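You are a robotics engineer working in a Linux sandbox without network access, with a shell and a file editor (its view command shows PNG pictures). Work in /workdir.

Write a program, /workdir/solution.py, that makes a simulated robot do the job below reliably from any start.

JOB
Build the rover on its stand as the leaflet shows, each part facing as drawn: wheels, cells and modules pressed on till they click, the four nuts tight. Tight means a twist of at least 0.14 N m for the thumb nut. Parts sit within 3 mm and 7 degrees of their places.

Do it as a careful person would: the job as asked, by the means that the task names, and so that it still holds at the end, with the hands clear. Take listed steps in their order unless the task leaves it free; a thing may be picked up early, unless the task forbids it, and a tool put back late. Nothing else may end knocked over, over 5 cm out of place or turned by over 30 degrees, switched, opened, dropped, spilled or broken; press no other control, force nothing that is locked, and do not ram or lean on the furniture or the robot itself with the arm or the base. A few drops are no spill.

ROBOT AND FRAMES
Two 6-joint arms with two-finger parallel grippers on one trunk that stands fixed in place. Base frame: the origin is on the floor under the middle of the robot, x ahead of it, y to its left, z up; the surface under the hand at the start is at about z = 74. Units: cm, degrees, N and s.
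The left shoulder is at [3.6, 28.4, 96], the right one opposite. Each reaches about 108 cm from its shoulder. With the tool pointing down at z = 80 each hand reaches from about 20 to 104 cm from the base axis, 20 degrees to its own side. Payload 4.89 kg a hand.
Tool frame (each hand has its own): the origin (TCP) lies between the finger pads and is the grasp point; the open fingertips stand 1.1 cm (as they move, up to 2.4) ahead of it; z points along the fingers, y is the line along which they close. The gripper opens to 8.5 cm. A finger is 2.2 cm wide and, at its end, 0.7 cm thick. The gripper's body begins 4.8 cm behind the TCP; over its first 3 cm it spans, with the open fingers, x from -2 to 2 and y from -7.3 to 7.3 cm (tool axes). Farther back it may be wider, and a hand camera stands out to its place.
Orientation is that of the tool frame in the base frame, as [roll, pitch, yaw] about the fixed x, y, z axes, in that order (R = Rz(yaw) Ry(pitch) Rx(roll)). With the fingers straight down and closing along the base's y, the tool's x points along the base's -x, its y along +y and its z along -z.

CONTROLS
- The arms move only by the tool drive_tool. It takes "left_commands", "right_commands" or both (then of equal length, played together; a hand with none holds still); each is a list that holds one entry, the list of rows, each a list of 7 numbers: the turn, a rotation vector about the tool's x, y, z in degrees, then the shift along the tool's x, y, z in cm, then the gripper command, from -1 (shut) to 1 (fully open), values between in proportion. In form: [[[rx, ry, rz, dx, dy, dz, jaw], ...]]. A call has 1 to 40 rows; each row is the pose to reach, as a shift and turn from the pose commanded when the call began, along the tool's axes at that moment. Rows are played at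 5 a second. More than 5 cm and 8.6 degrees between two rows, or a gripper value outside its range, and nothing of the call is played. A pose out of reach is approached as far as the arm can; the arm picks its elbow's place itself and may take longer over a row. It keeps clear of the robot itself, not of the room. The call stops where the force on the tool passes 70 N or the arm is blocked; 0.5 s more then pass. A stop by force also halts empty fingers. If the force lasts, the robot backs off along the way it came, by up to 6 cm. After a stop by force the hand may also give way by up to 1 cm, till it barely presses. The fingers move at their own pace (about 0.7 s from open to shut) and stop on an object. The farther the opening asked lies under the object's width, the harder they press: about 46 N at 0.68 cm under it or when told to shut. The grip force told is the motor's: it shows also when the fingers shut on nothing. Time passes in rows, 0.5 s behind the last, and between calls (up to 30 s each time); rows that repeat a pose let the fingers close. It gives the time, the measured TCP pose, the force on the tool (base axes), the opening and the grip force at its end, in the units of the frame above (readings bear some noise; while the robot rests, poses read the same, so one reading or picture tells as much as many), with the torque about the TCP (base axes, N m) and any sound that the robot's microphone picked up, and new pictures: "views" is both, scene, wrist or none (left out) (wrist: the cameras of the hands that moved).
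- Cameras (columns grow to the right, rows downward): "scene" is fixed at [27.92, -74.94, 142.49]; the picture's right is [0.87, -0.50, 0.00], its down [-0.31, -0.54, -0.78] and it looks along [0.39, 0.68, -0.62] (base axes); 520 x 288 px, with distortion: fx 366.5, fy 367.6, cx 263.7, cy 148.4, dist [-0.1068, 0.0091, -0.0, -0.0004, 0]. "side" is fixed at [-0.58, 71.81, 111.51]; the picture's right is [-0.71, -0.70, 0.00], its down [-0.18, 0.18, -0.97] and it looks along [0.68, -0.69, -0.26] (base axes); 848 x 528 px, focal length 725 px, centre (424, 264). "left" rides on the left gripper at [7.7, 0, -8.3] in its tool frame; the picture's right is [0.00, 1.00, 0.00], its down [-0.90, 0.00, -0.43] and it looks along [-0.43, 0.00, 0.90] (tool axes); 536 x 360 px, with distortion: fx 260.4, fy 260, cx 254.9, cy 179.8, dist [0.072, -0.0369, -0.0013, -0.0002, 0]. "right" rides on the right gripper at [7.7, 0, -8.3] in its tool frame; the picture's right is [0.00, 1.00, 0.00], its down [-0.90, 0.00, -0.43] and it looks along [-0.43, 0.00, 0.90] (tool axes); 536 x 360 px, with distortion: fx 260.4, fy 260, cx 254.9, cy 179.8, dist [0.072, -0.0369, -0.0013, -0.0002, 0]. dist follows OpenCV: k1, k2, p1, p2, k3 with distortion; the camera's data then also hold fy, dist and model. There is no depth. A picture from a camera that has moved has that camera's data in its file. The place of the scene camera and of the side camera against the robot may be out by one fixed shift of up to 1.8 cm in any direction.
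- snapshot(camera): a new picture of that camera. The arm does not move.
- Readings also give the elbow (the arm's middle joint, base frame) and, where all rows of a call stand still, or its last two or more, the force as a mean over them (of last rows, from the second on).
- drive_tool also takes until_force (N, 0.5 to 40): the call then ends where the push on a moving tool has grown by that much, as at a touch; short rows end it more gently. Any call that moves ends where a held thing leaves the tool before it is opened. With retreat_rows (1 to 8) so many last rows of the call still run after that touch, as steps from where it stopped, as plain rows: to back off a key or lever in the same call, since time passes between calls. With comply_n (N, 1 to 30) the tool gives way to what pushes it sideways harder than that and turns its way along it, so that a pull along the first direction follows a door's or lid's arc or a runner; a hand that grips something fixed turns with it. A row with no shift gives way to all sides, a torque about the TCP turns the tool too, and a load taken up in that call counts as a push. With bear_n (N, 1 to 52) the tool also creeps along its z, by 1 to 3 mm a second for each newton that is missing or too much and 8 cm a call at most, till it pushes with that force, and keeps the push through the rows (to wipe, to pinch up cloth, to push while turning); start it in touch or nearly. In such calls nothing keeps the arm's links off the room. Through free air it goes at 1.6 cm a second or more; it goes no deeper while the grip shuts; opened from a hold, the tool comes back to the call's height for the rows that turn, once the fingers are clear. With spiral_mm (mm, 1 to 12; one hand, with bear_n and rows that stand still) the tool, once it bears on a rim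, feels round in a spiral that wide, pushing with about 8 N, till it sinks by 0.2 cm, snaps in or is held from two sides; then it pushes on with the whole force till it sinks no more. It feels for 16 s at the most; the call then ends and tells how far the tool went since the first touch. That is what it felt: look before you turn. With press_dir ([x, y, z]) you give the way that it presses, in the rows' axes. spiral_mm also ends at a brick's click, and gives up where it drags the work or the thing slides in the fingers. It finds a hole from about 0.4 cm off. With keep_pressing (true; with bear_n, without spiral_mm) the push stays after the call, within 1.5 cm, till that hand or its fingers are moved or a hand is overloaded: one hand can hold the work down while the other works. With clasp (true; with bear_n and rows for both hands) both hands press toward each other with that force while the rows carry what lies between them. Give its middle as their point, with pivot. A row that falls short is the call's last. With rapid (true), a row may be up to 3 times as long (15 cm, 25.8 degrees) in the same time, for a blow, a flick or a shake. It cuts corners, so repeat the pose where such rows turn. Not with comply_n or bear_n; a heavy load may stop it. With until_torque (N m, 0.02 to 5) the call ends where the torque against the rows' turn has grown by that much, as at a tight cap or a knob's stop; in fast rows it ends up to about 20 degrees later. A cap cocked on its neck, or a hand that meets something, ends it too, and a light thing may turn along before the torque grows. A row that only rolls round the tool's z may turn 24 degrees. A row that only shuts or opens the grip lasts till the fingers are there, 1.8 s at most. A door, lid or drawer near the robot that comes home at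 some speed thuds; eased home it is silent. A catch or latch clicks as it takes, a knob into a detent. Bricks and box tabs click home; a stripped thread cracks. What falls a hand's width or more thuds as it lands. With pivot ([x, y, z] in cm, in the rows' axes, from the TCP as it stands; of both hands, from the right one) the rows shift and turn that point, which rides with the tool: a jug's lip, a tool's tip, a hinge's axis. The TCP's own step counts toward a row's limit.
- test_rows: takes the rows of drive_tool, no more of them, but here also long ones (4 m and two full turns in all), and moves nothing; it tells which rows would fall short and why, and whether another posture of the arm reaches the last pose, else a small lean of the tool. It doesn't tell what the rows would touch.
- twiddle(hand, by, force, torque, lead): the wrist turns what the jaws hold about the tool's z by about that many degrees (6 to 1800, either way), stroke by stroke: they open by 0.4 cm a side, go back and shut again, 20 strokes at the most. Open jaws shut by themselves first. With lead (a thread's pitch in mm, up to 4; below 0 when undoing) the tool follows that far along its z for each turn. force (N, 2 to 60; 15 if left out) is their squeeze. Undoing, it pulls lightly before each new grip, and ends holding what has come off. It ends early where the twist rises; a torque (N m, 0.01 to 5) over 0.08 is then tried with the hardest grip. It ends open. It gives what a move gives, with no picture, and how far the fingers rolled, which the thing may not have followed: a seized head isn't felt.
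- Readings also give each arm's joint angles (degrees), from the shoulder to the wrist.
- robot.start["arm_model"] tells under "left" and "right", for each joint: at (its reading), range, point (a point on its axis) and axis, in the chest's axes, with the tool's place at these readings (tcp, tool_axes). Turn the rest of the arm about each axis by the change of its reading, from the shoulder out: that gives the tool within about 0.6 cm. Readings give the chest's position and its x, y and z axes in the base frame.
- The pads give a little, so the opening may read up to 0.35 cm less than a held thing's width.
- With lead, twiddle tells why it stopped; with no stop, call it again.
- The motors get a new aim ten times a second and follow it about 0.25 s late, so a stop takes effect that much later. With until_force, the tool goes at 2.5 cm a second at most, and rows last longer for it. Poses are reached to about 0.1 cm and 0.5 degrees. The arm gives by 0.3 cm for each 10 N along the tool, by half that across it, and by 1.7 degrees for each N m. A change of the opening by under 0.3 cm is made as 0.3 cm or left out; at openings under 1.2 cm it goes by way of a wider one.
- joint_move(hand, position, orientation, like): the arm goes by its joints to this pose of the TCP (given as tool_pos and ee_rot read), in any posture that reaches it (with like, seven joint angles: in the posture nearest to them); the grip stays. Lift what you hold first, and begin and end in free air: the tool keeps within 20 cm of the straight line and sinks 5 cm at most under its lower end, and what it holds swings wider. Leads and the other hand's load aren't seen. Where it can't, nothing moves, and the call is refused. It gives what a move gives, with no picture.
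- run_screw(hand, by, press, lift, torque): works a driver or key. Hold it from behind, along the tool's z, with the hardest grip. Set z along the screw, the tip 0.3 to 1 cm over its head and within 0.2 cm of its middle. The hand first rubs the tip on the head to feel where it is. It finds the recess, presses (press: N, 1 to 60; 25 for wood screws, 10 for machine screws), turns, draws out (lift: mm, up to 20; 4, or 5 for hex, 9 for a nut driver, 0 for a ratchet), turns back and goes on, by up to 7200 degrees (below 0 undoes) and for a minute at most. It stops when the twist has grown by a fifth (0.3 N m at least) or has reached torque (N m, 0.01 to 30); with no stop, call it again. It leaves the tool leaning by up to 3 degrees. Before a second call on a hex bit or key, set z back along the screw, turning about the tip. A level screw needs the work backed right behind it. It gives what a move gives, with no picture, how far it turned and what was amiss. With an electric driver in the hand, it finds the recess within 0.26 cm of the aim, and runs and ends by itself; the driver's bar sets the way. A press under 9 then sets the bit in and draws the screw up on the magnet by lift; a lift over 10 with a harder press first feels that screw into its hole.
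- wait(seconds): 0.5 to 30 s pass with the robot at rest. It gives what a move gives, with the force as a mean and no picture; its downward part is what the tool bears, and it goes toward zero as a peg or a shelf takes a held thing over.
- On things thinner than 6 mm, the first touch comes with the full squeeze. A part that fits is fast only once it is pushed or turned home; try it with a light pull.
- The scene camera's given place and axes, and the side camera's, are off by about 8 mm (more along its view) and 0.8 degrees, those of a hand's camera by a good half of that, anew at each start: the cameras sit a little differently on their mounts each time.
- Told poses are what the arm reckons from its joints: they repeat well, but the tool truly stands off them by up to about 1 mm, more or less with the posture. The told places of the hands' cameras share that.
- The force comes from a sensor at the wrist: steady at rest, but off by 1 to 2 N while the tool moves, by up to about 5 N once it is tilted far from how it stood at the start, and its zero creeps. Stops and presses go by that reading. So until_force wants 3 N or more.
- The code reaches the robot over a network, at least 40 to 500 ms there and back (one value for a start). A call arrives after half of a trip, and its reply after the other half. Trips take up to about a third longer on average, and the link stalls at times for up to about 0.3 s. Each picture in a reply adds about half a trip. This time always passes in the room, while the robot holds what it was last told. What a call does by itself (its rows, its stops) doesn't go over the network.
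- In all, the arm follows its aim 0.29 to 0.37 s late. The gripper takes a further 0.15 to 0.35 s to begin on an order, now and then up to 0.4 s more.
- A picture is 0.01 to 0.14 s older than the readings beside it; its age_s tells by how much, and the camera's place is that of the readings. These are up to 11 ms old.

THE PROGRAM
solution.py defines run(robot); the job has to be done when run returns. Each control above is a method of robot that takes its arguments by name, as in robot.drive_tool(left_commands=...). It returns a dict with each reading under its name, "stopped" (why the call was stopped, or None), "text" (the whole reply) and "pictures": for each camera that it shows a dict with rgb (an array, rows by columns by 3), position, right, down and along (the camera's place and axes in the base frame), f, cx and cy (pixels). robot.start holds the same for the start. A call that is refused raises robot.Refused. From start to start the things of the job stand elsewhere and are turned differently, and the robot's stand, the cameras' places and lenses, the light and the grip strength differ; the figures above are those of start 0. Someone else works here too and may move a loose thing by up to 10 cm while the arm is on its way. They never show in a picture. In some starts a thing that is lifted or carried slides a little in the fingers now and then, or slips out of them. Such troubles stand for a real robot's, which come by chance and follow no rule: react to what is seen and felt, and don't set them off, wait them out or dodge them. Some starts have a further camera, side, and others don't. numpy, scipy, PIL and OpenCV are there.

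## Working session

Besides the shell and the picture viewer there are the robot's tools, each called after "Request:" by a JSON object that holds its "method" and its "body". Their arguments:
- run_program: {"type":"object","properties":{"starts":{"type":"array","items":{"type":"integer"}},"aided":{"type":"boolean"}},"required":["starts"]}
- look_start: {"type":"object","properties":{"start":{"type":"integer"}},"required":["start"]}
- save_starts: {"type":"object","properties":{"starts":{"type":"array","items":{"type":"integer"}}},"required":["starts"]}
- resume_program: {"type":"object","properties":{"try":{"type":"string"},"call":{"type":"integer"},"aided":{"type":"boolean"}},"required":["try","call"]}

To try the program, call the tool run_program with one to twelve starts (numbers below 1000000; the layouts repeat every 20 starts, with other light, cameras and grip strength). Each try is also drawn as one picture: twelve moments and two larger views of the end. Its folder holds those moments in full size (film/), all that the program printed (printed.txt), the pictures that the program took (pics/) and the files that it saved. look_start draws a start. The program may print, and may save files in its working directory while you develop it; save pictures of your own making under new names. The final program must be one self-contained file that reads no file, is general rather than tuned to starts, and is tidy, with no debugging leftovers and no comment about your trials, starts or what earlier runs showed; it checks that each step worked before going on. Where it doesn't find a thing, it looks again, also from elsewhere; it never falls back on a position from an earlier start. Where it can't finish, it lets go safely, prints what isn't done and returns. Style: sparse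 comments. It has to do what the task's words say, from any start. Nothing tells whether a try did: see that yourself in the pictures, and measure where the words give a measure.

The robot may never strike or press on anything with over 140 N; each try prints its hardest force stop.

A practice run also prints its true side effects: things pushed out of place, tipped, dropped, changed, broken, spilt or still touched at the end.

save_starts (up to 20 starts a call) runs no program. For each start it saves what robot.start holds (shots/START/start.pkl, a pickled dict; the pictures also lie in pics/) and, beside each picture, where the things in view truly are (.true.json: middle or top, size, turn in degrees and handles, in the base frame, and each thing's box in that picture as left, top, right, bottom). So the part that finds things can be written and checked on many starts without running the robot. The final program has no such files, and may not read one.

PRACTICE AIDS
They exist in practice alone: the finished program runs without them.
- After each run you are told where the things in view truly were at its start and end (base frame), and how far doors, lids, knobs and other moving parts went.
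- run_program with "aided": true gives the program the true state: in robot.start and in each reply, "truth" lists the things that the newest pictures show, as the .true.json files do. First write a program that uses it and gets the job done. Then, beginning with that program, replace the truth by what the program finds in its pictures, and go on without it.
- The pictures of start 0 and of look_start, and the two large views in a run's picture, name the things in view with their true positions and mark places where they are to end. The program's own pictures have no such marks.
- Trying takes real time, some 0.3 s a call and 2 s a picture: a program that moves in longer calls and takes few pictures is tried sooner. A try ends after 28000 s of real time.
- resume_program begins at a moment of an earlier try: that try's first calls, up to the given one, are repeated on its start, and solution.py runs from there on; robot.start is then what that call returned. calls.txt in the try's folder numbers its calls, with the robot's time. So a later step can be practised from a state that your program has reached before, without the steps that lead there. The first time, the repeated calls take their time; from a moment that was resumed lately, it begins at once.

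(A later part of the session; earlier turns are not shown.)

```bash
cd /workdir && cat src/h_plan.py
```

```text
# ---------------------------------------------------------------- planning

TRAYS_SKIN = TRAYS.skin(0.4)
TRAYS_SKIN = TRAYS_SKIN[TRAYS_SKIN[:, 2] > 0.1]
HAND_SKIN = HAND_BODY.skin(2.5)
PLAY = 0.45
SHUT = 0.3
HOVER = 1.0
REGRIP = 1.5


def near_box(points, low, high):
    for k in (2, 0, 1):
        points = points[(points[:, k] > low[k]) & (points[:, k] < high[k])]
    return points


@functools.cache
def fingers(opening, closed):
    shape = finger_shape(opening, closed)
    return shape, shape.points(np.arange(len(shape)).repeat(8), np.tile(list(itertools.product((-1, 1), repeat=3)), (len(shape), 1)))


class Room:
    """Points on everything that the hands keep clear of."""

    def __init__(self, bench, without=()):
        parts = [part for part in bench.built + bench.loose if part not in without]
        self.leaflet, self.wall, self.failed = bench.leaflet, bench.rim[1][0], bench.failed
        self.points = np.vstack([apply(bench.stand, TRAYS_SKIN), bench.leaflet_skin, *(part.skin for part in parts)])

    def tree(self):
        return cKDTree(self.points)

    def clearance(self, tool, opening, closed=None):
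        """How much room the fingers have; the hand's body has to have half a centimetre more."""
        shape, corners = fingers(round(opening, 2), closed)
        local = apply(inverse(tool), self.points)
        body = apply(tool, HAND_SKIN)
        gaps = [apply(tool, corners)[:, 2].min() - TABLE, body[:, 2].min() - TABLE - 0.5, self.wall - body[:, 0].max(), 2.0]
        for solid, points, extra in ((shape, near_box(local, (-3.5, -9.5, -8), (3.5, 9.5, 4.2)), 0),
                                     (HAND_BODY, near_box(local, (-8.5, -10, -33), (13, 10, -2.3)), 0.5)):
            if len(points):
                gaps.append(solid.distance(points).min() - extra)
        return min(gaps)

    def admits(self, hand, tool):
        """Whether the arm reaches the pose, or each of many, with its links clear."""
        slack, roll, links = hand.posture(tool)
        leaflet = self.leaflet.distance(links.reshape(-1, 3)).reshape(links.shape[:-1])
        clear = (links[..., 2] > TABLE + 11) & (links[..., 0] < self.wall - 4) & (leaflet > 7) & (hand.side * links[..., 1] > -38)
        return (slack > 0) & (np.abs(roll) < 162) & clear.all(0)

    def room_for(self, points):
        return min(self.tree.query(points, distance_upper_bound=5)[0].min(), 5)


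@functools.cache
def grasps(kind):
    """Tool poses in the part's frame, with the width gripped and a cost for how little the pads cover."""
    found = []
    for axis, width, middle, half in kind.grips:
        face = np.array(middle) + np.array(list(itertools.product(spaced(7, 1), repeat=3))) * half
        across = Z if axis is not Z else X
        for sign, degrees in itertools.product((1, -1), range(0, 1 if axis is kind.axis else 360, 15)):
            ahead = apply(spin(axis, degrees), -across)
            turn = np.c_[np.cross(sign * axis, ahead), sign * axis, ahead]
            extent = np.abs(ahead) @ half
            depths = [*np.arange(extent + 0.3, min(0.1, 0.7 - extent), -0.2 - extent / 10), *[0.17] * (kind.name == 'nut')]
            for depth, aside in itertools.product(depths, kind.asides):
                tool = frame(turn, middle + turn @ (aside, 0, depth - fingertip(width)))
                x, _, z = apply(inverse(tool), face).T
                cover = np.mean((np.abs(x) < 1.15) & (z < fingertip(width) - 0.15))
                own = apply(inverse(tool), kind.skin)
                if cover > 0.3 and fingers(width + 0.2, None)[0].distance(own).min() > 0 and own[:, 2].min() > -4.2:
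                    cost = 2 * (1 - cover) ** 2 + 0.3 * abs(aside) + 0.1 * abs(depth - extent) + 2 * (width not in kind.firm_widths)
                    found.append((tool, width, cost))
    return [np.array(column) for column in zip(*found)]


def way_out(tool):
    """Upward, but along the pads."""
    return unit(Z - tool[2, 1] * tool[:3, 1])


class Stop:
    """A place where a part lies or is to lie, with a cost for each hand, turn of the part and grasp.

    A cost is a lower bound until the grasp's clearance has been checked.
    """

    def __init__(self, place, room, hands):
        self.place, self.kind, self.room, self.hands = place, place.kind, room, hands
        poses, self.widths, _ = grasps(self.kind)
        self.tools = place.pose @ np.array(self.kind.same)[:, None] @ poses
        tilt = np.degrees(np.arccos(np.clip(-self.tools[..., 2, 2], -1, 1)))
        sideways = np.degrees(np.arcsin(np.abs(self.tools[..., 2, 1]).clip(0, 1)))
        usable = (tilt < place.most_tilt) & (sideways < 33) & (np.isin(self.widths, self.kind.firm_widths) | (place.host is None))
        for width in np.unique(self.widths):
            chosen = usable & (self.widths == width)
            corners = np.vstack([fingers(round(width + PLAY, 2), width)[1], HAND_SKIN[::3]])
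            usable[chosen] = (self.tools[chosen][:, 2, :3] @ corners.T).min(1) + self.tools[chosen][:, 2, 3] > TABLE + 0.08
        tools, leaning = self.tools[usable], (tilt / 100 + (tilt / 60) ** 2 + sideways / 25)[usable]
        for failed in room.failed:
            leaning += np.maximum(0, 1.5 - np.linalg.norm((tools - failed) * (2, 2, 2, 0.3), axis=(1, 2)))
        self.costs = np.full((len(hands), *usable.shape), np.inf)
        for costs, hand in zip(self.costs, hands):
            slack, roll, _ = hand.posture(tools)
            reached = room.admits(hand, tools) & hand.reaches(shift(0, 0, 9) @ tools)
            costs[usable] = np.where(reached, leaning + (roll / 200) ** 2 + np.maximum(0, 1 - slack / 6), np.inf)
        self.bounds, self.checked = self.costs.min(1), np.zeros(usable.shape, bool)

    def gap(self, tool, width, room):
        """The least clearance on the way in and out, beyond what is needed."""
        ways = [way_out(tool) * rise for rise in (0, 1.5, 4)] + [self.place.out * (self.place.depth + HOVER)] * (self.place.depth > 0)
        least = 2.0
        for way in ways:
            if least > 0:
                least = min(least, room.clearance(shift(way) @ tool, width + PLAY, width) - self.place.least_gap)
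        return least

    def check(self, hand, grasp):
        """The tool's pose for the grasp if its cost stands; else None, with the cost brought up to date."""
        same = self.costs[hand, :, grasp].argmin()
        if self.checked[same, grasp]:
            return self.tools[same, grasp]
        gap = self.gap(self.tools[same, grasp], self.widths[grasp], self.room)
        self.costs[:, same, grasp] += 4 * max(0, 0.27 - gap) if gap > 0 else np.inf
        self.checked[same, grasp] = True
        self.bounds[:, grasp] = self.costs[:, :, grasp].min(1)
        if self.checked.sum() > 1200:
            self.costs[:, ~self.checked] = np.inf
            self.bounds = self.costs.min(1)
        return None


class Hop:
    """One carry of a part: from stop to stop, with the hand, the tool's poses at both ends and the width gripped."""

    def __init__(self, cost=np.inf, source=None, target=None, hand=None, start=None, end=None, width=None):
        self.cost, self.source, self.target, self.hand, self.start, self.end, self.width = cost, source, target, hand, start, end, width


def best_hop(source, target):
    while True:
        bounds = grasps(source.kind)[2] + source.bounds + target.bounds
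        hand, grasp = np.unravel_index(bounds.argmin(), bounds.shape)
        if bounds[hand, grasp] == np.inf:
            return Hop()
        end = target.check(hand, grasp)
        start = None if end is None else source.check(hand, grasp)
        if start is not None:
            return Hop(bounds[hand, grasp], source, target, source.hands[hand], start, end, source.widths[grasp])


def best_chain(stops, ends):
    """The first hop of the cheapest chain from the first stop to one of the ends (indices)."""
    own, fees = np.tile(grasps(stops[0].kind)[2], 2), np.array([REGRIP + stop.place.cost for stop in stops])
    bounds, costs = np.array([stop.bounds.ravel() for stop in stops]), np.zeros((len(stops), len(stops)))
    chain, best, least = range(len(stops)), Hop(), np.inf
    for _ in range(150 if len(ends) else 0):
        bounds[chain] = [stops[i].bounds.ravel() for i in chain]
        for i in chain:
            costs[i] = costs[:, i] = (own + bounds[i] + bounds).min(1)
        totals, before = dijkstra(costs + fees, indices=0, return_predecessors=True)
        chain = [ends[totals[ends].argmin()]]
        if totals[chain[0]] >= least - 0.3:
            break
        while chain[0]:
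            chain.insert(0, before[chain[0]])
        hops = [best_hop(stops[a], stops[b]) for a, b in zip(chain, chain[1:])]
        total = sum(hop.cost for hop in hops) + fees[chain[1:]].sum()
        if total < least:
            best, least = hops[0], total
    return best


def open_space(bench, taken, points):
    """How far each point is, seen from above, from the taken ones, the wheels' places and the table's rim."""
    wheels = [step.seat(bench).skin for step in ORDER if step.kind.name == 'wheel']
    flat = points[..., :2]
    space = cKDTree(np.vstack([taken, *wheels])[::3, :2]).query(flat)[0]
    return np.minimum(space, np.minimum(flat - bench.rim[0], bench.rim[1] - flat).min(-1))


def free_spots(bench, part, room):
    """A few open places on the table, each with a cost."""
    grid = apply(bench.stand, list(itertools.product(np.arange(-17, 15, 1.5), np.arange(-44, 45, 1.5), [0])))
    space = open_space(bench, room.points, grid) - part.kind.radius
    costs = np.where(space > 1.2, 0.15 * np.maximum(0, 6 - space) + 0.01 * np.linalg.norm(grid - part.middle, axis=1), np.inf)
    spots = []
    while len(spots) < 4 and costs.min() < np.inf:
        spots.append((grid[costs.argmin()], costs.min()))
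        costs[np.linalg.norm(grid - spots[-1][0], axis=1) < 18] = np.inf
    return spots


def layovers(bench, part, room, hands):
    """Stops where the part can be set down for a new grip: on the table, or in its slot of the holder."""
    kind, places = part.kind, []
    for (spot, cost), rest, yaw in itertools.product(free_spots(bench, part, room), [*kind.steady, moved(part.pose, 0)], range(0, 360, 45)):
        pose = spin(Z, yaw) @ rest
        if not any(gap(place.pose, shift(spot))[0] < 8 and kind.turn_between(pose, place.pose) < 25 for place in places):
            pose = bench.ground.settle(kind, moved(pose, spot - apply(pose, kind.middle))[None])[0]
            # A nut that is turned over is let go just above the table, as the slanting fingers reach below it.
            turned = kind.name == 'nut' and abs(pose[2, 2] - part.pose[2, 2]) > 0.5
            places.append(Place(kind, shift(0, 0, 0.4 * turned) @ pose, cost=cost))
    for (rank, spot), yaw in itertools.product(enumerate(SLOTS.get(kind.name, [])), (0, 180)):
        slot = Place(kind, bench.stand @ placed(*spot, HOLDER_TOP, spin(Z, yaw)), PLUG, cost=0.3 + 0.5 * rank)
        if not slot.blockers(bench, part):
            places.append(slot)
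    return [Stop(place, room, hands) for place in places if gap(place.pose, part.pose)[0] > 1 or kind.turn_between(place.pose, part.pose) > 30]


def route(bench, part, seat, hands, without=()):
    """The first hop of the best way for the part to its seat, or out of the way if there is no seat."""
    room = Room(bench, [part, *without])
    source = Stop(Place(part.kind, part.pose), room, hands)
    if seat is None:
        stops = [source] + layovers(bench, part, room, hands)
        return best_chain(stops, [i for i, stop in enumerate(stops) if gap(stop.place.pose, part.pose)[0] > 6])
    target = Stop(seat, room, hands)
    hop = best_hop(source, target)
    if hop.cost < 3.6 or best_hop(source, source).cost + best_hop(target, target).cost == np.inf:
        return hop
    return best_chain([source, target] + layovers(bench, part, room, hands), [1])


def hemmed_in(bench, hands):
    """The loose parts that the fingers could hardly get at once the rover has grown beside them."""
    for part in bench.loose:
        if not part.stays_free and np.linalg.norm((part.middle - bench.stand[:3, 3])[:2]) < 21:
            stop = Stop(Place(part.kind, part.pose), Room(bench.outlook(part.kind)), hands)
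            if best_hop(stop, stop).cost > 3.5:
                yield part
        part.stays_free = True


def plan(bench, parts, seat, hands, patience=2):
    """The part to move next toward getting one of the parts into the seat, and its hop; it may be one that is in the way."""
    blockers = [other for other in seat.blockers(bench) if other not in parts[:1] or len(parts) > 1] if seat else []
    if any(other in parts for other in blockers):
        parts = [next(other for other in blockers if other in parts)]
        blockers.remove(parts[0])
    for part in parts if not blockers else ():
        hop = route(bench, part, seat, hands)
        if hop.cost < np.inf:
            return part, hop
    for part in parts if not blockers else ():
        hop = route(bench, part, seat, hands, bench.loose)
        for other in bench.loose if hop.cost < np.inf else ():
            alone = Room(bench, [rest for rest in bench.loose if rest is not other])
            if other is not part and min(hop.source.gap(hop.start, hop.width, alone), hop.target.gap(hop.end, hop.width, alone)) <= 0:
                blockers.append(other)
    return plan(bench, blockers, None, hands, patience - 1) if blockers and patience else (parts[0], Hop())


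def pushes(bench, part, room):
    """The ways to push a part so that it has more room after, or room enough, each with its length and a cost."""
    skin = part.skin[::len(part.skin) // 250 + 1]
    taken = room.points[room.points[:, 2] > skin[:, 2].min() + 0.2]
    near = near_box(taken, skin.min(0) - (9, 9, 1), skin.max(0) + (9, 9, 0.1))
    headings, lengths = turns(Z, 24), np.arange(0, 9.1, 0.5)
    moves = np.array(headings)[:, None, :3, 0] * lengths[:, None]
    for heading, along, space in zip(headings, moves, open_space(bench, taken, skin + moves[:, :, None]).min(-1).clip(0, 2.5)):
        gaps = np.minimum.accumulate([part.shape.distance(near - move).min(initial=1) for move in along])
        useful = (gaps > min(gaps[0], 0) - 0.15) & (lengths >= 2) & (space >= min(space[0] + 0.5, 2.5))
        costs = np.where(useful, 0.1 * lengths - space, np.inf)
        if useful.any():
            yield heading, lengths[costs.argmin()], costs.min(), space[0] == 2.5


def shove(bench, part, hands):
    """A push with shut fingers that gives the part more room; one that has room is pushed high up, to tip it."""
    room, skin, options = Room(bench, [part]), part.skin, []
    low, high, tips = skin[:, 2].min(), skin[:, 2].max(), fingers(SHUT, None)[0].skin(0.5)
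    for heading, length, cost, tipping in pushes(bench, part, room):
        for turn, tilt, lift, aside in itertools.product(turns(Z, 4), (0, -25, 25, -45, 45, -62, 62), (0.2, 0.45, 0.7), (0, -0.5, 0.5, -1, 1)):
            height = low + lift * (high - low if tipping else min(high - low, 2.2))
            options.append((cost + abs(tilt) / 60 + abs(lift - tipping) + aside ** 2, heading, length, turn, tilt, height, aside))
    for cost, heading, length, turn, tilt, height, aside in sorted(options, key=lambda option: option[0]):
        way, tool = heading[:3, 0], heading @ turn @ spin(Y, tilt) @ DOWN
        points = apply(tool, tips)
        tip = points[points[:, 2] < points[:, 2].min() + 0.01].mean(0)
        origin = np.r_[part.middle[:2], height] + aside * heading[:3, 1] - tip
        overlap = ((points + origin)[points[:, 2] + origin[2] < high] @ way).max() - (skin @ way).min()
        start = moved(tool, origin - (overlap + 0.3) * way)
        moves = [along * way for along in np.arange(0, length + 0.4, 0.5)] + [along * way + rise * Z for along in (0, length) for rise in (1.5, 4)]
        poses = np.array([shift(move) @ start for move in moves])
        if all(gap(start, failed)[0] > 1 for failed in bench.failed) and all(room.clearance(pose, SHUT) > 0.12 for pose in poses):
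            for hand in sorted(hands, key=lambda hand: -hand.side * start[1, 3]):
                if room.admits(hand, poses).all():
                    return Hop(cost, hand=hand, start=start, end=shift((length + 0.3) * way) @ start)
    return Hop()
```

```bash
cd /workdir && cat src/i_moves.py
```

```text
# ---------------------------------------------------------------- looking and moving about

PLATE = CHASSIS[(CHASSIS.material == MATERIALS.index('red')) & (CHASSIS.centre[:, 2] < FLOOR)]
TURNS = (0, 80, -80, 40, -40, 120, -120, 160, -160)


def spot_chassis(view):
    """The stand's rough pose from the largest red patch, or None."""
    red = (LIKELIHOOD[:, MATERIALS.index('red')] > np.maximum(LIKELIHOOD_BEST - 0.1, 0))[colour_bins(view)]
    count, labels, stats, _ = cv2.connectedComponentsWithStats(cv2.morphologyEx(red.astype(np.uint8), cv2.MORPH_CLOSE, np.ones((7, 7))))
    if count < 2 or stats[1:, 4].max() < 1500:
        return None
    rays, eye = view.rays(np.argwhere(labels == 1 + stats[1:, 4].argmax())[:, ::-1]), view.pose[:3, 3]
    spots = (eye + rays * (TABLE + FLOOR - eye[2]) / rays[:, 2:])[:, :2]
    middle, sides, turn = cv2.minAreaRect(spots.astype(np.float32))
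    if not (10.5 < min(sides) < 15 and 17 < max(sides) < 23):
        return None
    return shift(*middle, TABLE) @ spin(Z, (turn + (0 if sides[0] > sides[1] else 90) + 90) % 180 - 90)


class Worker:
    """The two hands at the bench: looks, travels and parks."""

    def __init__(self, robot):
        self.hands = [Hand(robot, name) for name in HANDS]
        self.bench = None

    def settle_in(self):
        """Finds the stand, corrects the cameras' mounts on it and maps the table."""
        for hand in self.hands:
            hand.go(hand.park, jaw=WIDE)
        stand = None
        for hand, x, y in ((self.hands[0], 50, 8), (self.hands[0], 45, 24), (self.hands[1], 50, -8), (self.hands[1], 45, -24)):
            if stand is None:
                self.park_other(hand)
                hand.go(moved(DOWN, (x, y, 108)))
                stand = spot_chassis(hand.look())
        if stand is None:
            raise Setback('the chassis is not in sight')
        views, belief = [], stiffness((0.1, 0.1, 5), (2, 2, 0.1))
        for hand in self.hands:
            self.park_other(hand)
            own = []
            for distance, heading, tilt in ((27, 0, 18), (26, 40, 25), (27, -40, 12), (26, -50, 35), (24, -90, 30)):
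                pose = camera_aimed(apply(stand, (0, 0, 3)), distance, hand.side * heading, tilt)
                if hand.reaches(pose):
                    hand.go(pose)
                    own.append(hand.look())
            for x, y in ((-11, 16), (-11, 40)):
                pose = camera_aimed(apply(stand, (x, hand.side * y, 0)), 33, 0, 15)
                if hand.reaches(pose):
                    hand.go(pose)
                    own.append(hand.look())
            rough = fit(PLATE, stand, own[:-2], [], belief, ROUGH, True)[0]
            hand.stand, support = fit(Shape.union([CHASSIS, TRAYS]), rough, own, [], belief, FINE, True, stand)
            if support < 0.3:
                raise Setback('the chassis does not look as in the leaflet')
            stand, views = hand.stand, views + own
        self.bench = Bench(twisted(stand, twist_between(stand, self.hands[0].stand) / 2), views)
        self.bench.update(views + self.sweep(((13, 18), (13, 42)), 0))

    def sweep(self, places, heading):
        """Pictures of the table at these places to both sides of the stand."""
        views = []
        for hand in sorted(self.hands, key=lambda hand: gap(hand.aim, hand.park)[0], reverse=True):
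            room = Room(self.bench)
            for x, y in places:
                poses = (camera_aimed(apply(self.bench.stand, (x, hand.side * y, 0)), 33, hand.side * heading, tilt) for tilt in (15, 25, 35))
                pose = next((pose for pose in poses if room.admits(hand, pose) and room.clearance(pose, WIDE) > 1.5), None)
                if pose is not None:
                    self.travel(hand, pose, jaw=WIDE)
                    views.append(hand.look())
        return views

    def look_round(self, point):
        """Pictures of the table round a point, from several sides."""
        room, views = Room(self.bench), []
        target = np.r_[point[:2], TABLE + 2]
        for hand in sorted(self.hands, key=lambda hand: -hand.side * point[1]):
            for heading in (0, 75, -75, 140, -140) if len(views) < 2 else ():
                poses = (camera_aimed(target, distance, heading, tilt) for distance in (26, 32) for tilt in (30, 15))
                pose = next((pose for pose in poses if room.admits(hand, pose) and room.clearance(pose, WIDE) > 1.5), None)
                if pose is not None and len(views) < 4:
                    self.travel(hand, pose, jaw=WIDE)
                    views.append(hand.look())
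        return views

    def park_other(self, hand):
        for other in self.hands:
            if other is not hand and gap(other.aim, other.park)[0] > 1:
                if self.bench is None:
                    other.go(moved(other.aim, (*other.aim[:2, 3], other.park[2, 3])), other.park)
                else:
                    self.move(other, other.park)

    def path(self, hand, end, opening=WIDE, load=None):
        """Poses that lead to the end by way of a height at which all is clear; load: points held, in the tool's frame."""
        room, start = Room(self.bench), hand.aim
        load = np.zeros((0, 3)) if load is None else load[::len(load) // 150 + 1]
        lowest = np.vstack([fingers(round(opening, 2), None)[1], HAND_SKIN, load])

        def clear(tool):
            return (apply(tool, lowest)[:, 2].min() > TABLE + 6.5 * margin and room.clearance(tool, opening) > margin
                    and (not len(load) or room.room_for(apply(tool, load)) > margin) and room.admits(hand, tool))

        def over(pose):
            lifted = (shift(0, 0, rise) @ pose for rise in np.arange(0, 14, 1.5))
            return next((pose for pose in lifted if clear(pose)), None)

        for margin in (1, 0.4):
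            first, last = over(start), over(end)
            for pull, rise in itertools.product((0, 8, 16), (0, 2.5, 5, 8, 12, 17, 23)) if first is not None and last is not None else ():
                height = min(first[2, 3], last[2, 3]) + rise
                vias = [first, *(shift(-pull, 0, max(0, height - pose[2, 3])) @ pose for pose in (first, last)), last]
                across = [pose for a, b in zip(vias, vias[1:]) if not np.allclose(a, b) for pose in hand.line(a, b)]
                if all(clear(pose) for pose in across):
                    return hand.line(start, first) + across + hand.line(last, end)
        raise Setback('there is no clear way')

    def move(self, hand, end, jaw=None, load=None):
        for _ in range(2):
            hand.follow(self.path(hand, end, max(hand.opening, jaw or 0), load), jaw=jaw)
            if gap(hand.pose, end)[0] < 0.8:
                return
        raise Setback(f'the {hand.name} hand falls short')

    def travel(self, hand, end, jaw=None, load=None):
        self.park_other(hand)
        self.move(hand, end, jaw, load)

    def viewpoint(self, hand, part, heading, tilts, least_share):
        """A tool pose for a close picture that shows at least that share of the part, or None."""
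        room, scenery = Room(self.bench), Shape.union(self.bench.scenery(part))
        probes = part.skin[::len(part.kind.skin) // 30]
        for distance, tilt in itertools.product((17.5, 20, 23, 27), tilts):
            pose = camera_aimed(part.middle + 0.4 * Z, distance + max(0, part.kind.radius - 5), heading, tilt)
            eye = apply(pose, CAMERA[:3, 3])
            if room.admits(hand, pose) and pose[2, 3] > TABLE + 8.2 and room.clearance(pose, WIDE) > 1.2:
                depth = np.minimum(part.shape.cast(eye, unit(probes - eye))[0], np.linalg.norm(probes - eye, axis=1))
                if np.mean(scenery.cast(eye, unit(probes - eye))[0] > depth) >= least_share:
                    return pose
        return None

    def close_look(self, hand, part, heading):
        """Close pictures of a part from two sides, the last about at the heading."""
        chosen, views = [], []
        for least_share, turn in itertools.product((0.75, 0.4, 0), TURNS):
            if len(chosen) < 2 and all(abs(wrap(turn - other)) > (65 if least_share else 30) for other, _ in chosen):
                pose = self.viewpoint(hand, part, heading + turn, (25, 15, 35), least_share)
                if pose is not None:
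                    chosen.append((turn, pose))
        if not chosen:
            raise Setback(f'the {part.kind.name} is out of sight')
        for _, pose in sorted(chosen, key=lambda option: -abs(option[0])):
            self.travel(hand, pose, jaw=WIDE)
            views.append(hand.look())
        return views

    def find_hub(self, hand, wheel, views):
        """Adds a slanting view of the wheel's face, and turns its pose round if the hub is on the other side."""
        axis, heading = wheel.pose[:3, 1], lean_and_heading(hand.aim)[1]
        for least_share, turn, tilt in itertools.product((0.75, 0.4), TURNS, (50, 40)):
            facing = unit(camera_aimed(0 * Z, 1, heading + turn, tilt)[:3, :3] @ CAMERA[:3, 2]) @ axis
            pose = self.viewpoint(hand, wheel, heading + turn, (tilt,), least_share) if 0.68 < abs(facing) < 0.87 else None
            if pose is not None:
                self.travel(hand, pose)
                view = hand.look()
                self.bench.sharpen(wheel, [*views, view])
                if bore_shows(wheel.pose, view) != (facing > 0):
                    wheel.pose = wheel.pose @ spin(Z, 180)
                return [*views, view]
        return views
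```

```bash
cd /workdir && cat src/j_build.py
```

```text
# ---------------------------------------------------------------- building

TWIST = 0.2
THREAD = 0.58
OFFSETS = 0.14 * np.array([(0, 0), (1, 0), (-1, 0), (0, 1), (0, -1), (2, 0), (-2, 0), (1, 1), (-1, -1), (1, -1), (-1, 1)])
SWEEPS = ((((0, 8), (-12, 14), (-12, 38), (10, 38), (10, 18)), 0), (((0, 0), (-10, 25), (8, 25), (0, 45)), 60))


class Hold:
    """A part in a hand; its pose is in the tool's frame."""

    def __init__(self, bench, hand, part, width):
        self.bench, self.hand, self.kind, self.width = bench, hand, part.kind, width
        self.origin, self.grasp = Place(part.kind, part.pose), hand.pose
        axis, _, middle, _ = min(self.kind.grips, key=lambda grip: abs(grip[1] - width))
        held = inverse(hand.pose) @ part.pose
        same = max(self.kind.same, key=lambda same: abs((held @ same)[1, :3] @ axis))
        closing = (held @ same)[:3, :3] @ axis
        squared = swing(closing, Y * np.sign(closing[1])) @ moved(held, (0, 0, 0))
        squared = moved(squared, apply(held @ same, middle) * (1, 0, 1) - apply(squared @ same, middle))
        view = hand.look()
        self.first, self.support = self.measure(view, squared)
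        self.pose = self.start = self.measure(view, squared, (0.3, 1, 0.3), (0.05, 0.02, 0.03), 0.015)[0]

    def measure(self, view, pose, degrees=(0.3, 4, 0.3), cm=(0.2, 0.02, 0.2), sizing=0.0):
        belief = stiffness(degrees, cm, view.tool[:3, :3])
        found, support = fit(self.kind.shape, view.tool @ pose, [view], self.bench.scenery(), belief, ROUGH[2:] + FINE, sizing=sizing)
        return inverse(view.tool) @ found, support

    def review(self, view):
        """Follows the part if it has slid in the fingers."""
        downs = [unit(-tool[2, :3] * (1, 0, 1)) for tool in (self.grasp, view.tool)]
        fits = [self.measure(view, shift(slide * down) @ self.first) for slide in (0.35, 0.7, 1.05) for down in downs]
        found, support = max([self.measure(view, self.first)] + [(pose, 0.6 * support) for pose, support in fits], key=lambda fit: fit[1])
        before, after = (apply(pose, self.kind.middle) for pose in (self.first, found))
        aside = np.linalg.norm(np.cross(after - before, unit(before - CAMERA[:3, 3])))
        log('review', dtw(self.first, found), 'aside %.3f' % aside, round(support, 2), round(self.support, 2))
        if aside > (0.15 if self.kind.name == 'wheel' else 0.08) or gap(self.first, found)[1] > 3:
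            self.pose = found @ inverse(self.first) @ self.start

    @property
    def skin(self):
        return apply(self.pose, self.kind.skin)

    @property
    def lasts(self):
        return self.hand.opening > self.width - 0.6 and self.hand.read('grip_force') > 10


class Builder(Worker):
    def __init__(self, robot):
        super().__init__(robot)
        self.hold, self.done, self.doubted = None, [], []
        self.lost, self.given_up = None, 0

    def build(self):
        self.settle_in()
        for stage in STAGES:
            self.complete(stage)

    def complete(self, stage):
        """Puts in the parts of one stage of the leaflet, with new grips and new tries as needed."""
        setbacks = 0
        for _ in range(90):
            steps = [step for step in stage if step not in self.done]
            if not steps:
                return
            try:
                self.advance(steps)
            except Setback as setback:
                print(f'{stage[0].kind.name}: {setback}')
                log('SETBACK', setback)
                self.let_go()
                setbacks += 4 if 'in sight' in str(setback) else 1
                if setbacks > 8 + 2 * len(stage):
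                    break
        raise Setback(f'the {stage[0].kind.name} could not be put in')

    def look_for_missing(self):
        """Looks where a part was lost, then all over the table, till all are accounted for."""
        bench, lost, self.lost = self.bench, self.lost, None
        if lost is not None and bench.missing():
            bench.update(self.look_round(lost))
        for places, heading in SWEEPS:
            if bench.missing():
                bench.update(self.sweep(places, heading))
        log('LOOKED; missing', [k.name for k in KINDS.values() if bench.wanted(k)])

    def advance(self, steps):
        """One look or one carry toward doing one of the steps."""
        bench = self.bench
        if bench.missing() > self.given_up or not any(part.kind is steps[0].kind for part in bench.loose):
            self.look_for_missing()
        self.given_up = bench.missing()
        for other in hemmed_in(bench, self.hands):
            part, hop = plan(bench, [other], None, self.hands)
            log('hemmed in', other.kind.name, show(other.pose), part)
            if hop.hand:
                self.carry(part, hop)
                return
            if self.loosen(part):
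                return
        step, parts = self.choose(steps)
        seat = step.seat(bench)
        part, hop = plan(bench, parts, seat, self.hands)
        if hop.hand:
            if self.carry(part, hop) and hop.target.place is seat:
                self.confirm(hop.hand, step)
        elif not self.loosen(part):
            bench.loose.remove(part)
            self.lost = part.middle
            raise Setback('no grip is free')

    def loosen(self, part):
        """One look or one push toward freeing a part that can't be gripped; returns False if no push would help."""
        bench, push = self.bench, shove(self.bench, part, self.hands)
        hand = push.hand
        log('shove', part.kind.name, show(part.pose), *((hand.name, round(push.cost, 2), show(push.start), '->', show(push.end)) if hand else ()))
        if hand is None:
            return False
        if hand not in part.views:
            self.inspect(hand, part, lean_and_heading(push.start)[1])
            return True
        bench.failed.append(push.start)
        self.travel(hand, shift(0, 0, 4) @ push.start, jaw=SHUT)
        bench.loose.remove(part)
        self.lost = part.middle
        if hand.go(push.start, step=0.5, until_force=5):
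            raise Setback('the fingers met something')
        hand.go(push.end, step=0.3, until_force=8)
        self.lost = self.lost + (hand.pose - push.start)[:3, 3]
        back = shift(0.4 * unit((push.start - push.end)[:3, 3])) @ hand.aim
        hand.go(back, shift(0, 0, 4) @ back, step=0.75)
        return True

    def choose(self, steps):
        """The handiest step, and the loose parts that would do for it, the handiest first."""
        bench, kind = self.bench, steps[0].kind
        parts = [part for part in bench.loose if part.kind is kind]
        if not parts:
            raise Setback('none is in sight')
        if len(steps) == 1:
            return steps[0], parts
        sources = [Stop(Place(kind, part.pose), Room(bench, [part]), self.hands) for part in parts]
        targets = [Stop(step.seat(bench), Room(bench, parts), self.hands) for step in steps]
        distances = np.array([[gap(part.pose, target.place.pose)[0] for part in parts] for target in targets])
        efforts = np.array([[min(best_hop(source, target).cost, 9) - 0.5 * bool(part.views) for part, source in zip(parts, sources)]
                            for target in targets]) + 0.005 * distances - 9 * (distances < 1.5)
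        best = efforts.min(1).argmin()
        return steps[best], [parts[i] for i in efforts[best].argsort()]

    def carry(self, part, hop):
        """Takes the part along the hop, if that hand has had a close look at it; else it looks, and returns False."""
        place = hop.target.place
        log('plan', part.kind.name, show(part.pose), hop.hand.name, round(hop.cost, 2), show(hop.start), '->', show(hop.end), 'seat' if place.host else 'layover')
        if hop.hand not in part.views:
            self.inspect(hop.hand, part, lean_and_heading(hop.start)[1])
            return False
        self.pick(part, hop)
        if not (place.host and np.all(np.less(place.misfit(part.pose), (place.depth + 0.1, 12)))):
            hop.hand.go(shift(3 * way_out(hop.start)) @ hop.hand.aim, step=0.75)
            self.bring(place, hop.end)
        try:
            self.put(place, hop.end)
        except Setback:
            # A part that only has to lie there may have slipped into its place.
            if place.fastening or not place.host or not self.hold or self.hold.lasts:
                raise
            self.let_go()
        return True

    def inspect(self, hand, part, heading):
        """Decides anew from close pictures how the part lies."""
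        bench = self.bench
        views = self.close_look(hand, part, heading)
        bench.loose.remove(part)
        known = list(bench.loose)
        bench.update(views, [part])
        for found in bench.loose:
            distance = np.linalg.norm(found.middle - part.middle)
            if found not in known and found.kind is part.kind and distance < 2.5:
                if found.kind.name == 'wheel':
                    views = self.find_hub(hand, found, views)
                bench.level(found, views)
                found.pose, found.views = found.kind.squared(found.pose), {**(part.views if distance < 0.5 else {}), hand: views}
                log('inspected', found.kind.name, dtw(part.pose, found.pose), show(found.pose), np.round(found.rate, 2))
                return
        self.lost = part.middle
        raise Setback(f'the {part.kind.name} is not where it was')

    def pick(self, part, hop):
        bench, hand, up = self.bench, hop.hand, way_out(hop.start)
        play = next((play for play in (1.4, 1.0, 0.7) if hop.source.room.clearance(hop.start, hop.width + play, hop.width) > 0.15), PLAY)
        views, planned = part.views[hand], part.pose
        for other in bench.loose:
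            other.views = {}
        bench.failed.append(hop.start)
        self.travel(hand, shift(4.5 * up) @ hop.start, jaw=hop.width + play)
        view = hand.look()
        if not bench.shows(part, [view]):
            bench.failed.pop()
            bench.update([view])
            self.lost = part.middle
            raise Setback(f'the {part.kind.name} is not where it was')
        bench.level(part, views + [view])
        log('regrasp fit', dtw(planned, part.pose))
        grasp = part.pose @ inverse(planned) @ hop.start
        if hand.go(shift(2.5 * up) @ grasp, grasp, step=0.5, until_force=5) and gap(hand.pose, grasp)[0] > 0.5:
            raise Setback('the fingers met something')
        log('at grasp', dtw(grasp, hand.pose))
        if abs(hand.grip(0) - hop.width + 0.1) > 0.35:
            raise Setback('the grip missed')
        bench.failed.pop()
        bench.loose.remove(part)
        self.hold = Hold(bench, hand, part, hop.width)
        log('hold', show(self.hold.pose), 'pre', dtw(inverse(hand.pose) @ part.pose, self.hold.pose), 'free', dtw(self.hold.pose, self.hold.first), round(self.hold.support, 2))

    def bring(self, place, planned):
        """Takes what is held to just outside the place."""
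        hold = self.hold
        end = place.nearest(planned @ hold.pose) @ inverse(hold.pose)
        self.travel(hold.hand, shift(place.out * (place.depth + HOVER)) @ end, load=hold.skin)

    def put(self, place, planned):
        """Sets what is held in the place, trying a little aside if it won't go in, and lets go."""
        hold, hand = self.hold, self.hold.hand
        goal = place.nearest(planned @ hold.pose)
        across = unit(np.cross(place.out, goal[:3, 3] - apply(planned, CAMERA[:3, 3])))
        for offset in OFFSETS @ (np.cross(across, place.out), across):
            view, hand.tare = hand.look(), hand.read('force')
            hold.review(view)
            if place.host:
                move = self.bench.realign(place.host, [view], [hold.kind.shape.at(view.tool @ hold.pose)])
                goal, planned = move @ goal, move @ planned
            end = shift(offset) @ goal @ inverse(hold.pose)
            if self.enter(hand, place, end):
                break
            log('MISS', offset)
            hand.go(shift(place.out * (place.depth + HOVER)) @ end, step=0.4)
        else:
            self.bench.failed.append(planned)
            raise Setback('it does not go in')
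        if place.fastening == 'thread':
            self.screw(hand, shift(offset) @ planned)
        else:
            hand.ease(place.out)
        if not place.host:
            pose = hand.pose @ hold.pose
            self.bench.loose.append(Part(hold.kind, pose if place.depth else self.bench.ground.settle(hold.kind, pose[None])[0]))
        self.hold = None
        hand.grip(hold.width + (1.4 if place.fastening == 'thread' else PLAY))
        hand.go(shift(4.5 * way_out(hand.aim)) @ hand.aim, step=0.75)

    @staticmethod
    def enter(hand, place, end):
        """One try to push the part home, or a nut onto its thread; returns whether it got there."""
        out, clicks, hand.clicked = place.out, place.fastening == 'click', False

        def short():
            log('    left %.2f F %.1f' % ((hand.pose - end)[:3, 3] @ out, hand.force @ out), dtw(end, hand.pose), hand.clicked)
            return (hand.pose - end)[:3, 3] @ out

        if short() > place.depth + 0.4:
            if not hand.go(shift(out * (place.depth + 0.3)) @ end, step=0.3, until_force=7):
                hand.push(shift(out * max(place.depth - 0.3, -0.1)) @ end, until_force=15 if place.depth else 7)
            if not place.depth:
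                return True
            if not clicks and short() > 0.2 and hand.force @ out > 4:
                return False
        if place.fastening == 'thread':
            hand.push(shift(out * min(short(), THREAD - 0.15)) @ end)
            return True
        if place.depth > 1 and hand.force @ out < 4:
            hand.push(shift(out * 0.4) @ end, step=0.25, until_force=8)
        for _ in range(16):
            left, force = short(), hand.force @ out
            if hand.clicked if clicks else left < 0.12:
                return True
            if force > (50 if left < place.catch else 11):
                break
            hand.push(shift(-out * (0.5 if left < place.catch else np.clip(left + 0.05, 0.2, 0.45) if force < 4 else 0.25)) @ hand.aim)
        return not clicks and short() < 0.2

    def screw(self, hand, end):
        """Runs the nut down till it is tight."""
        level, width = moved(end, (*end[:2, 3], hand.pose[2, 3])), self.hold.width
        if np.any(np.greater(gap(hand.pose, level), (0.12, 2))) or hand.pose[2, 3] > end[2, 3] + THREAD + 0.15:
            hand.grip(width + 0.8)
            hand.go(shift(0, 0, THREAD) @ end, step=0.3)
        self.hold = None
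        for _ in range(5):
            stopped = hand.call('twiddle', hand=hand.name, by=1500, force=20, torque=TWIST, lead=1.0) or ''
            hand.forget_aim()
            hand.jaw = max(hand.opening, width + 0.8)
            log('twiddle', dtw(end, hand.pose))
            if 'torque asked' in stopped:
                return
            if 'nothing' in stopped:
                break
        self.lost = end[:3, 3]
        raise Setback('it does not get tight')

    def confirm(self, hand, step):
        """Checks in close pictures that the part sits in its place."""
        bench, seat = self.bench, step.seat(self.bench)
        part = Part(seat.kind, seat.pose)
        bench.built.append(part)
        try:
            views = self.close_look(hand, part, lean_and_heading(hand.aim)[1])
        finally:
            bench.built.remove(part)
        bench.realign(bench.built[0], views, [part.shape])
        seat = step.seat(bench)
        part.pose, support = fit(part.kind.shape, seat.pose, views, bench.scenery(), stiffness(5, 0.3), ROUGH[1:] + FINE, sizing=0.01)
        log('CHECK', seat.kind.name, dtw(seat.pose, part.pose), np.round(seat.misfit(part.pose), 2), round(support, 2), bench.shows(part, views))
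        if support < (0.2 if bench.shows(part, views) else 0.3):
            bench.update(views)
            self.lost = seat.middle
            raise Setback('it is not in its place')
        if np.any(np.greater(seat.misfit(part.pose), (0.45, 10) if seat.fastening or step in self.doubted else (0.25, 6))):
            self.doubted.append(step)
            part.stays_free = True
            bench.loose.append(part)
            raise Setback('it does not sit right')
        part.pose = seat.pose
        if any(later.host is part.kind for later in ORDER):
            part.pose = fit(part.kind.shape, seat.pose, views, bench.scenery(), stiffness((0.1, 0.1, 1), (0.1, 0.1, 0.03)), sizing=0.005)[0]
        bench.built.append(part)
        bench.ground = bench.survey_ground()
        self.done.append(step)

    def let_go(self):
        """Puts back what is still held, and takes the hands out of the work."""
        hold = self.hold
        if hold:
            self.lost = hold.hand.pose[:3, 3]
        if hold and hold.lasts:
            with contextlib.suppress(Setback):
                self.bring(hold.origin, hold.grasp)
                self.put(hold.origin, hold.grasp)
        if self.hold and hold.lasts:
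            with contextlib.suppress(Setback):
                hold.hand.go(moved(hold.hand.aim, (*hold.hand.aim[:2, 3], TABLE)), step=0.4, until_force=4)
        self.hold = None
        for hand in self.hands:
            with contextlib.suppress(Setback):
                if hand.jaw == 0:
                    hand.grip(hand.opening + 1)
                if hand.pose[2, 3] < TABLE + 13:
                    hand.go(shift(4.5 * way_out(hand.aim)) @ hand.aim, step=0.75)

    def withdraw(self):
        self.let_go()
        for hand in self.hands if self.bench else ():
            with contextlib.suppress(Setback):
                self.move(hand, hand.park)
                self.move(hand, moved(DOWN, (50, 26 * hand.side, 108)))


def run(robot):
    builder = Builder(robot)
    try:
        builder.build()
        print('The rover is built.')
    except Setback as setback:
        print(f'Stopped: {setback}. Not in place:', ', '.join(step.kind.name for step in ORDER if step not in builder.done))
    finally:
        builder.withdraw()
```

```bash
cd /workdir && cat dev/rec.py dev/build.sh dev/lg.sh dev/ed.py dev/st.py dev/sm.py; ls runs | tail -30; cat dev/x1.py
```

```text
# ---- development recorder
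import pickle as _pickle, time as _time, copyreg as _copyreg, io as _io, traceback as _tb
np.set_printoptions(precision=3, suppress=True, linewidth=190)
_N = {'views': 0, 'calls': 0, 't0': _time.time()}
_LOG = open('log.txt', 'w', buffering=1)
def log(*a):
    print('[%d %.0fs]' % (_N['calls'], _time.time() - _N['t0']), *a, file=_LOG)
def show(p): return '%s %s' % (p[:3, 3].round(3), Rotation.from_matrix(p[:3, :3]).as_euler('xyz', degrees=True).round(2))
def dtw(a, b):
    t = twist_between(a, b); return 'd%s r%s' % (t[3:].round(3), np.degrees(t[:3]).round(2))
def _look(self):
    r = self.robot.snapshot(camera=self.name); picture = r['pictures'][self.name]; _N['calls'] += 1
    d = dict(picture); d['reading'] = {k: v for k, v in self.reply.items() if k not in ('pictures', 'arm_model')}; d['hand'] = self.name; d['mount'] = self.mount.copy()
    v = View(picture, self.mount, self.pose, self.opening); v.name = 'v%03d' % _N['views']; _N['views'] += 1
    _pickle.dump(d, open(v.name + '.pkl', 'wb')); log('look', self.name, v.name, np.round(np.array(r.get(self.name + '_tool_pos', [0, 0, 0])) - self.read('tool_pos'), 2), 'age', picture.get('age_s'))
    return v
Hand.look = _look
_call0 = Hand.call
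def _call(self, control, **arguments):
    stopped = _call0(self, control, **arguments); r = self.reply; _N['calls'] += 1
    rows = arguments.get(self.name + '_commands'); opts = {k: v for k, v in arguments.items() if not k.endswith('_commands')}
    extra = [l for l in r['text'].split('\n') if not any(l.startswith(p) for p in ('left_', 'right_', 't:', 'chest', 'left joints', 'right joints'))]
    log('  ', self.name[0], control, len(rows[0]) if rows else '', opts or '', 't%.0f' % r['t'], self.read('tool_pos'), 'F', self.read('force').round(1), 'T', self.read('wrist_torque').round(2), 'w', self.opening, 'g', self.read('grip_force'), ('| ' if extra else '') + ' | '.join(extra)[:400])
    return stopped
Hand.call = _call
class _P(_pickle.Pickler):
    def persistent_id(self, o):
        if isinstance(o, Kind): return 'kind:' + o.name
        if isinstance(o, Step): return 'step:%d' % ORDER.index(o)
        if o is _N.get('robot'): return 'robot'
        if isinstance(o, type) and globals().get(o.__name__) is o and o.__module__ == __name__: return 'class:' + o.__name__
class _U(_pickle.Unpickler):
    def persistent_load(self, i):
        return _N['robot'] if i == 'robot' else KINDS[i[5:]] if i.startswith('kind:') else ORDER[int(i[5:])] if i.startswith('step:') else globals()[i[6:]]
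def save(state, tag=''):
    _P(open('state%04d.pk' % _N['calls'], 'wb')).dump((state, _N['calls'], _N['views'])); log('SAVED', _N['calls'], tag)
def load(path):
    state, _N['calls'], _N['views'] = _U(open(path, 'rb')).load(); return state

def _checkpoint(w, tag):
    keep = [(p, 0, p.views) for p in w.bench.loose + w.bench.built]
    replies = [h.reply for h in w.hands]
    for p, _, _ in keep: p.views = {}
    for h in w.hands: h.reply = {k: v for k, v in h.reply.items() if k != 'pictures'}
    save(w, tag)
    for p, a, b in keep: p.views = b
    for h, r in zip(w.hands, replies): h.reply = r
_advance0 = Builder.advance
def _advance(self, steps):
    if _N.get('done') != len(self.done) or _N.get('setback'):
        _N['done'], _N['setback'] = len(self.done), False
        _checkpoint(self, '==== %d %s' % (len(self.done), steps[0].kind.name))
        if not self.done: log('FOUND', ' '.join(p.kind.name for p in self.bench.loose), 'missing', [k.name for k in KINDS.values() if self.bench.wanted(k)])
    try: _advance0(self, steps)
    except Setback: _N['setback'] = True; raise
Builder.advance = _advance
_run0 = run
def run(robot):
    _N['robot'] = robot
    try: _run0(robot)
    except BaseException: log(_tb.format_exc()); raise
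    finally:
        import resource; log('END cpu %.0f rss %.0f' % (_time.process_time(), resource.getrusage(resource.RUSAGE_SELF).ru_maxrss / 1e3))
#!/bin/bash
# usage: build.sh [extra dev files...]
cd /workdir; cat src/[a-z]_*.py "$@" > solution.py; python3 -c "import ast;ast.parse(open('solution.py').read())"
#!/bin/bash
# lg.sh RUN [from] [to] [extra exclude regex]: compact log between two call numbers; A=1 shows the drive calls too
cd /workdir/runs; f=$(ls -d $1 2>/dev/null || ls -d $1* | head -1)
X='drive_tool [0-9]+ +(\{.until_force.: [0-9]*\} )?t[^|]*$| look |SAVED'; [ -n "$A" ] && X='^$'
awk -v a=${2:-0} -v b=${3:-99999} '{n=substr($1,2)+0; if ($1 !~ /^\[/ || (n>=a && n<=b)) print}' $f/log.txt | sed 's/; the commanded pose now lies[^|]*got//; s/stopped in row \([0-9]*\) ([a-z]* hand): the force on the tool changed by as much as was asked/FORCESTOP\1/; s/  */ /g; s/\[ /[/g; s/ \]/]/g; s/ [0-9]*s\]/]/' | grep -vE "$X" | grep -vE "${4:-^$}" | cut -c1-${W:-220}
def sub(f,a,b,n=1):
    s=open(f).read(); assert s.count(a)>=1,(f,a); open(f,'w').write(s.replace(a,b) if n==0 else s.replace(a,b,n))
A,C,D,E,F,G,H,I,J=['/workdir/src/'+x for x in('a_geometry.py','c_models.py','d_vision.py','e_search.py','f_world.py','g_arm.py','h_plan.py','i_moves.py','j_build.py')]
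"""load a checkpoint offline"""
from off import *
import re
class _U(pickle.Unpickler):
    def persistent_load(self, i):
        return None if i == 'robot' else KINDS[i[5:]] if i.startswith('kind:') else ORDER[int(i[5:])] if i.startswith('step:') else globals()[i[6:]]
def state(d,call=None):
    d=glob.glob('/workdir/runs/'+d)[0] if not d.startswith('/') else d
    fs=[f for f in sorted(glob.glob(d+'/state*.pk')) if call is None or int(f[-7:-3])<=call]
    return _U(open(fs[-1],'rb')).load()[0]
def events(d,pat):
    """(call, line, previous view names) for matching log lines"""
    looks=[]
    for l in open(d+'/log.txt'):
        m=re.search(r'look \w+ (v\d+)',l)
        if m: looks.append(m.group(1))
        if re.search(pat,l): yield int(l[1:].split()[0]),l.rstrip(),list(looks)
def V(d,*names): return [loadview(f'{d}/{n}.pkl') for n in names]
"""sm.py run:v run:v ... : show views upright from several runs"""
from off import *
import argparse
a=argparse.ArgumentParser(); a.add_argument('v',nargs='+'); a.add_argument('-r',type=float,default=130); a.add_argument('-c',type=float,nargs=2,default=(255,180)); a.add_argument('-s',type=int,default=400); a.add_argument('-n',type=int,default=4); n=a.parse_args()
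ims=[]
for x in n.v:
    run,i=x.split(':'); d=glob.glob(f'/workdir/runs/{run}')[0]
    v=loadview(f'{d}/v{int(i):03d}.pkl'); s=n.s/2/n.r; M=np.array([[-s,0,n.s/2+s*n.c[0]],[0,-s,n.s/2+s*n.c[1]]]); im=cv2.warpAffine(bgr(v),M,(n.s,n.s),flags=cv2.INTER_CUBIC); cv2.putText(im,x,(4,14),0,.5,(0,255,255),1); ims.append(im)
mont(ims,'/workdir/pics/m.png',n.n,1)
019_start0
019_start1
019_start2
019_start3
019_start4
019_start5
019_start6
019_start7
020_start10
020_start11
020_start12
020_start13
020_start14
020_start15
020_start8
020_start9
021_start1
021_start17
022_start20
022_start21
022_start22
022_start23
022_start24
022_start25
022_start26
022_start27
022_start36
022_start37
022_start38
022_start39


def force(w, name, make, near=None):
    """moves one loose part of the kind to the pose make(spot)"""
    b = w.bench; kind = KINDS[name]; goal = None
    for _ in range(16):
        try:
            if b.missing(): w.look_for_missing()
            parts = sorted((p for p in b.loose if p.kind is kind), key=lambda p: np.linalg.norm(p.middle - (near if near is not None else b.stand[:3, 3])))
            part = parts[0]; near = part.middle
            if goal is None: goal = make(free_spots(b, part, Room(b, [part]))[0][0])
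            seat = Place(kind, goal)
            part, hop = plan(b, [part], seat, w.hands)
            if not hop.hand:
                if not w.loosen(part): log('FORCE no plan', name); return near
                continue
            if w.carry(part, hop):
                near = hop.target.place.middle
                if hop.target.place is seat: log('FORCED', name, show(goal)); return near
        except Setback as s:
            log('SETBACK', s); w.let_go()
    return near


def relook(w, name, near):
    b = w.bench
    for p in list(b.loose):
        if p.kind.name == name and np.linalg.norm(p.middle - near) < 3: b.loose.remove(p)
    w.lost = near; w.look_for_missing()
    log('RELOOK', [(p.kind.name, show(p.pose)) for p in b.loose if p.kind.name == name and np.linalg.norm(p.middle - near) < 6])


def run(robot):
    _N['robot'] = robot; w = Builder(robot)
    try:
        w.settle_in(); b = w.bench
        at = force(w, 'spacer', lambda s: shift(s + 0.7 * Z) @ spin(Z, 30) @ spin(Y, 90)); relook(w, 'spacer', at)
        at = force(w, 'spacer', lambda s: shift(s + 1.8 * Z), at); relook(w, 'spacer', at)
        at = force(w, 'nut', lambda s: shift(s + 1.75 * Z) @ spin(X, 180)); relook(w, 'nut', at)
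        at = force(w, 'nut', lambda s: shift(s + 0.4 * Z), at); relook(w, 'nut', at)
        for name in ('driver', 'sonar', 'motor', 'cell'):
            part = next(p for p in b.loose if p.kind.name == name)
            for _ in range(3):
                try:
                    part = min((p for p in b.loose if p.kind.name == name), key=lambda p: np.linalg.norm(p.middle - part.middle))
                    w.loosen(part)
                    if w.lost is not None: w.look_for_missing(); break
                except Setback as s:
                    log('SETBACK', s); w.let_go(); w.look_for_missing()
            log('AFTER', [(p.kind.name, show(p.pose)) for p in b.loose if p.kind.name == name])
    except BaseException: log(_tb.format_exc()); raise
    finally: w.withdraw()
```

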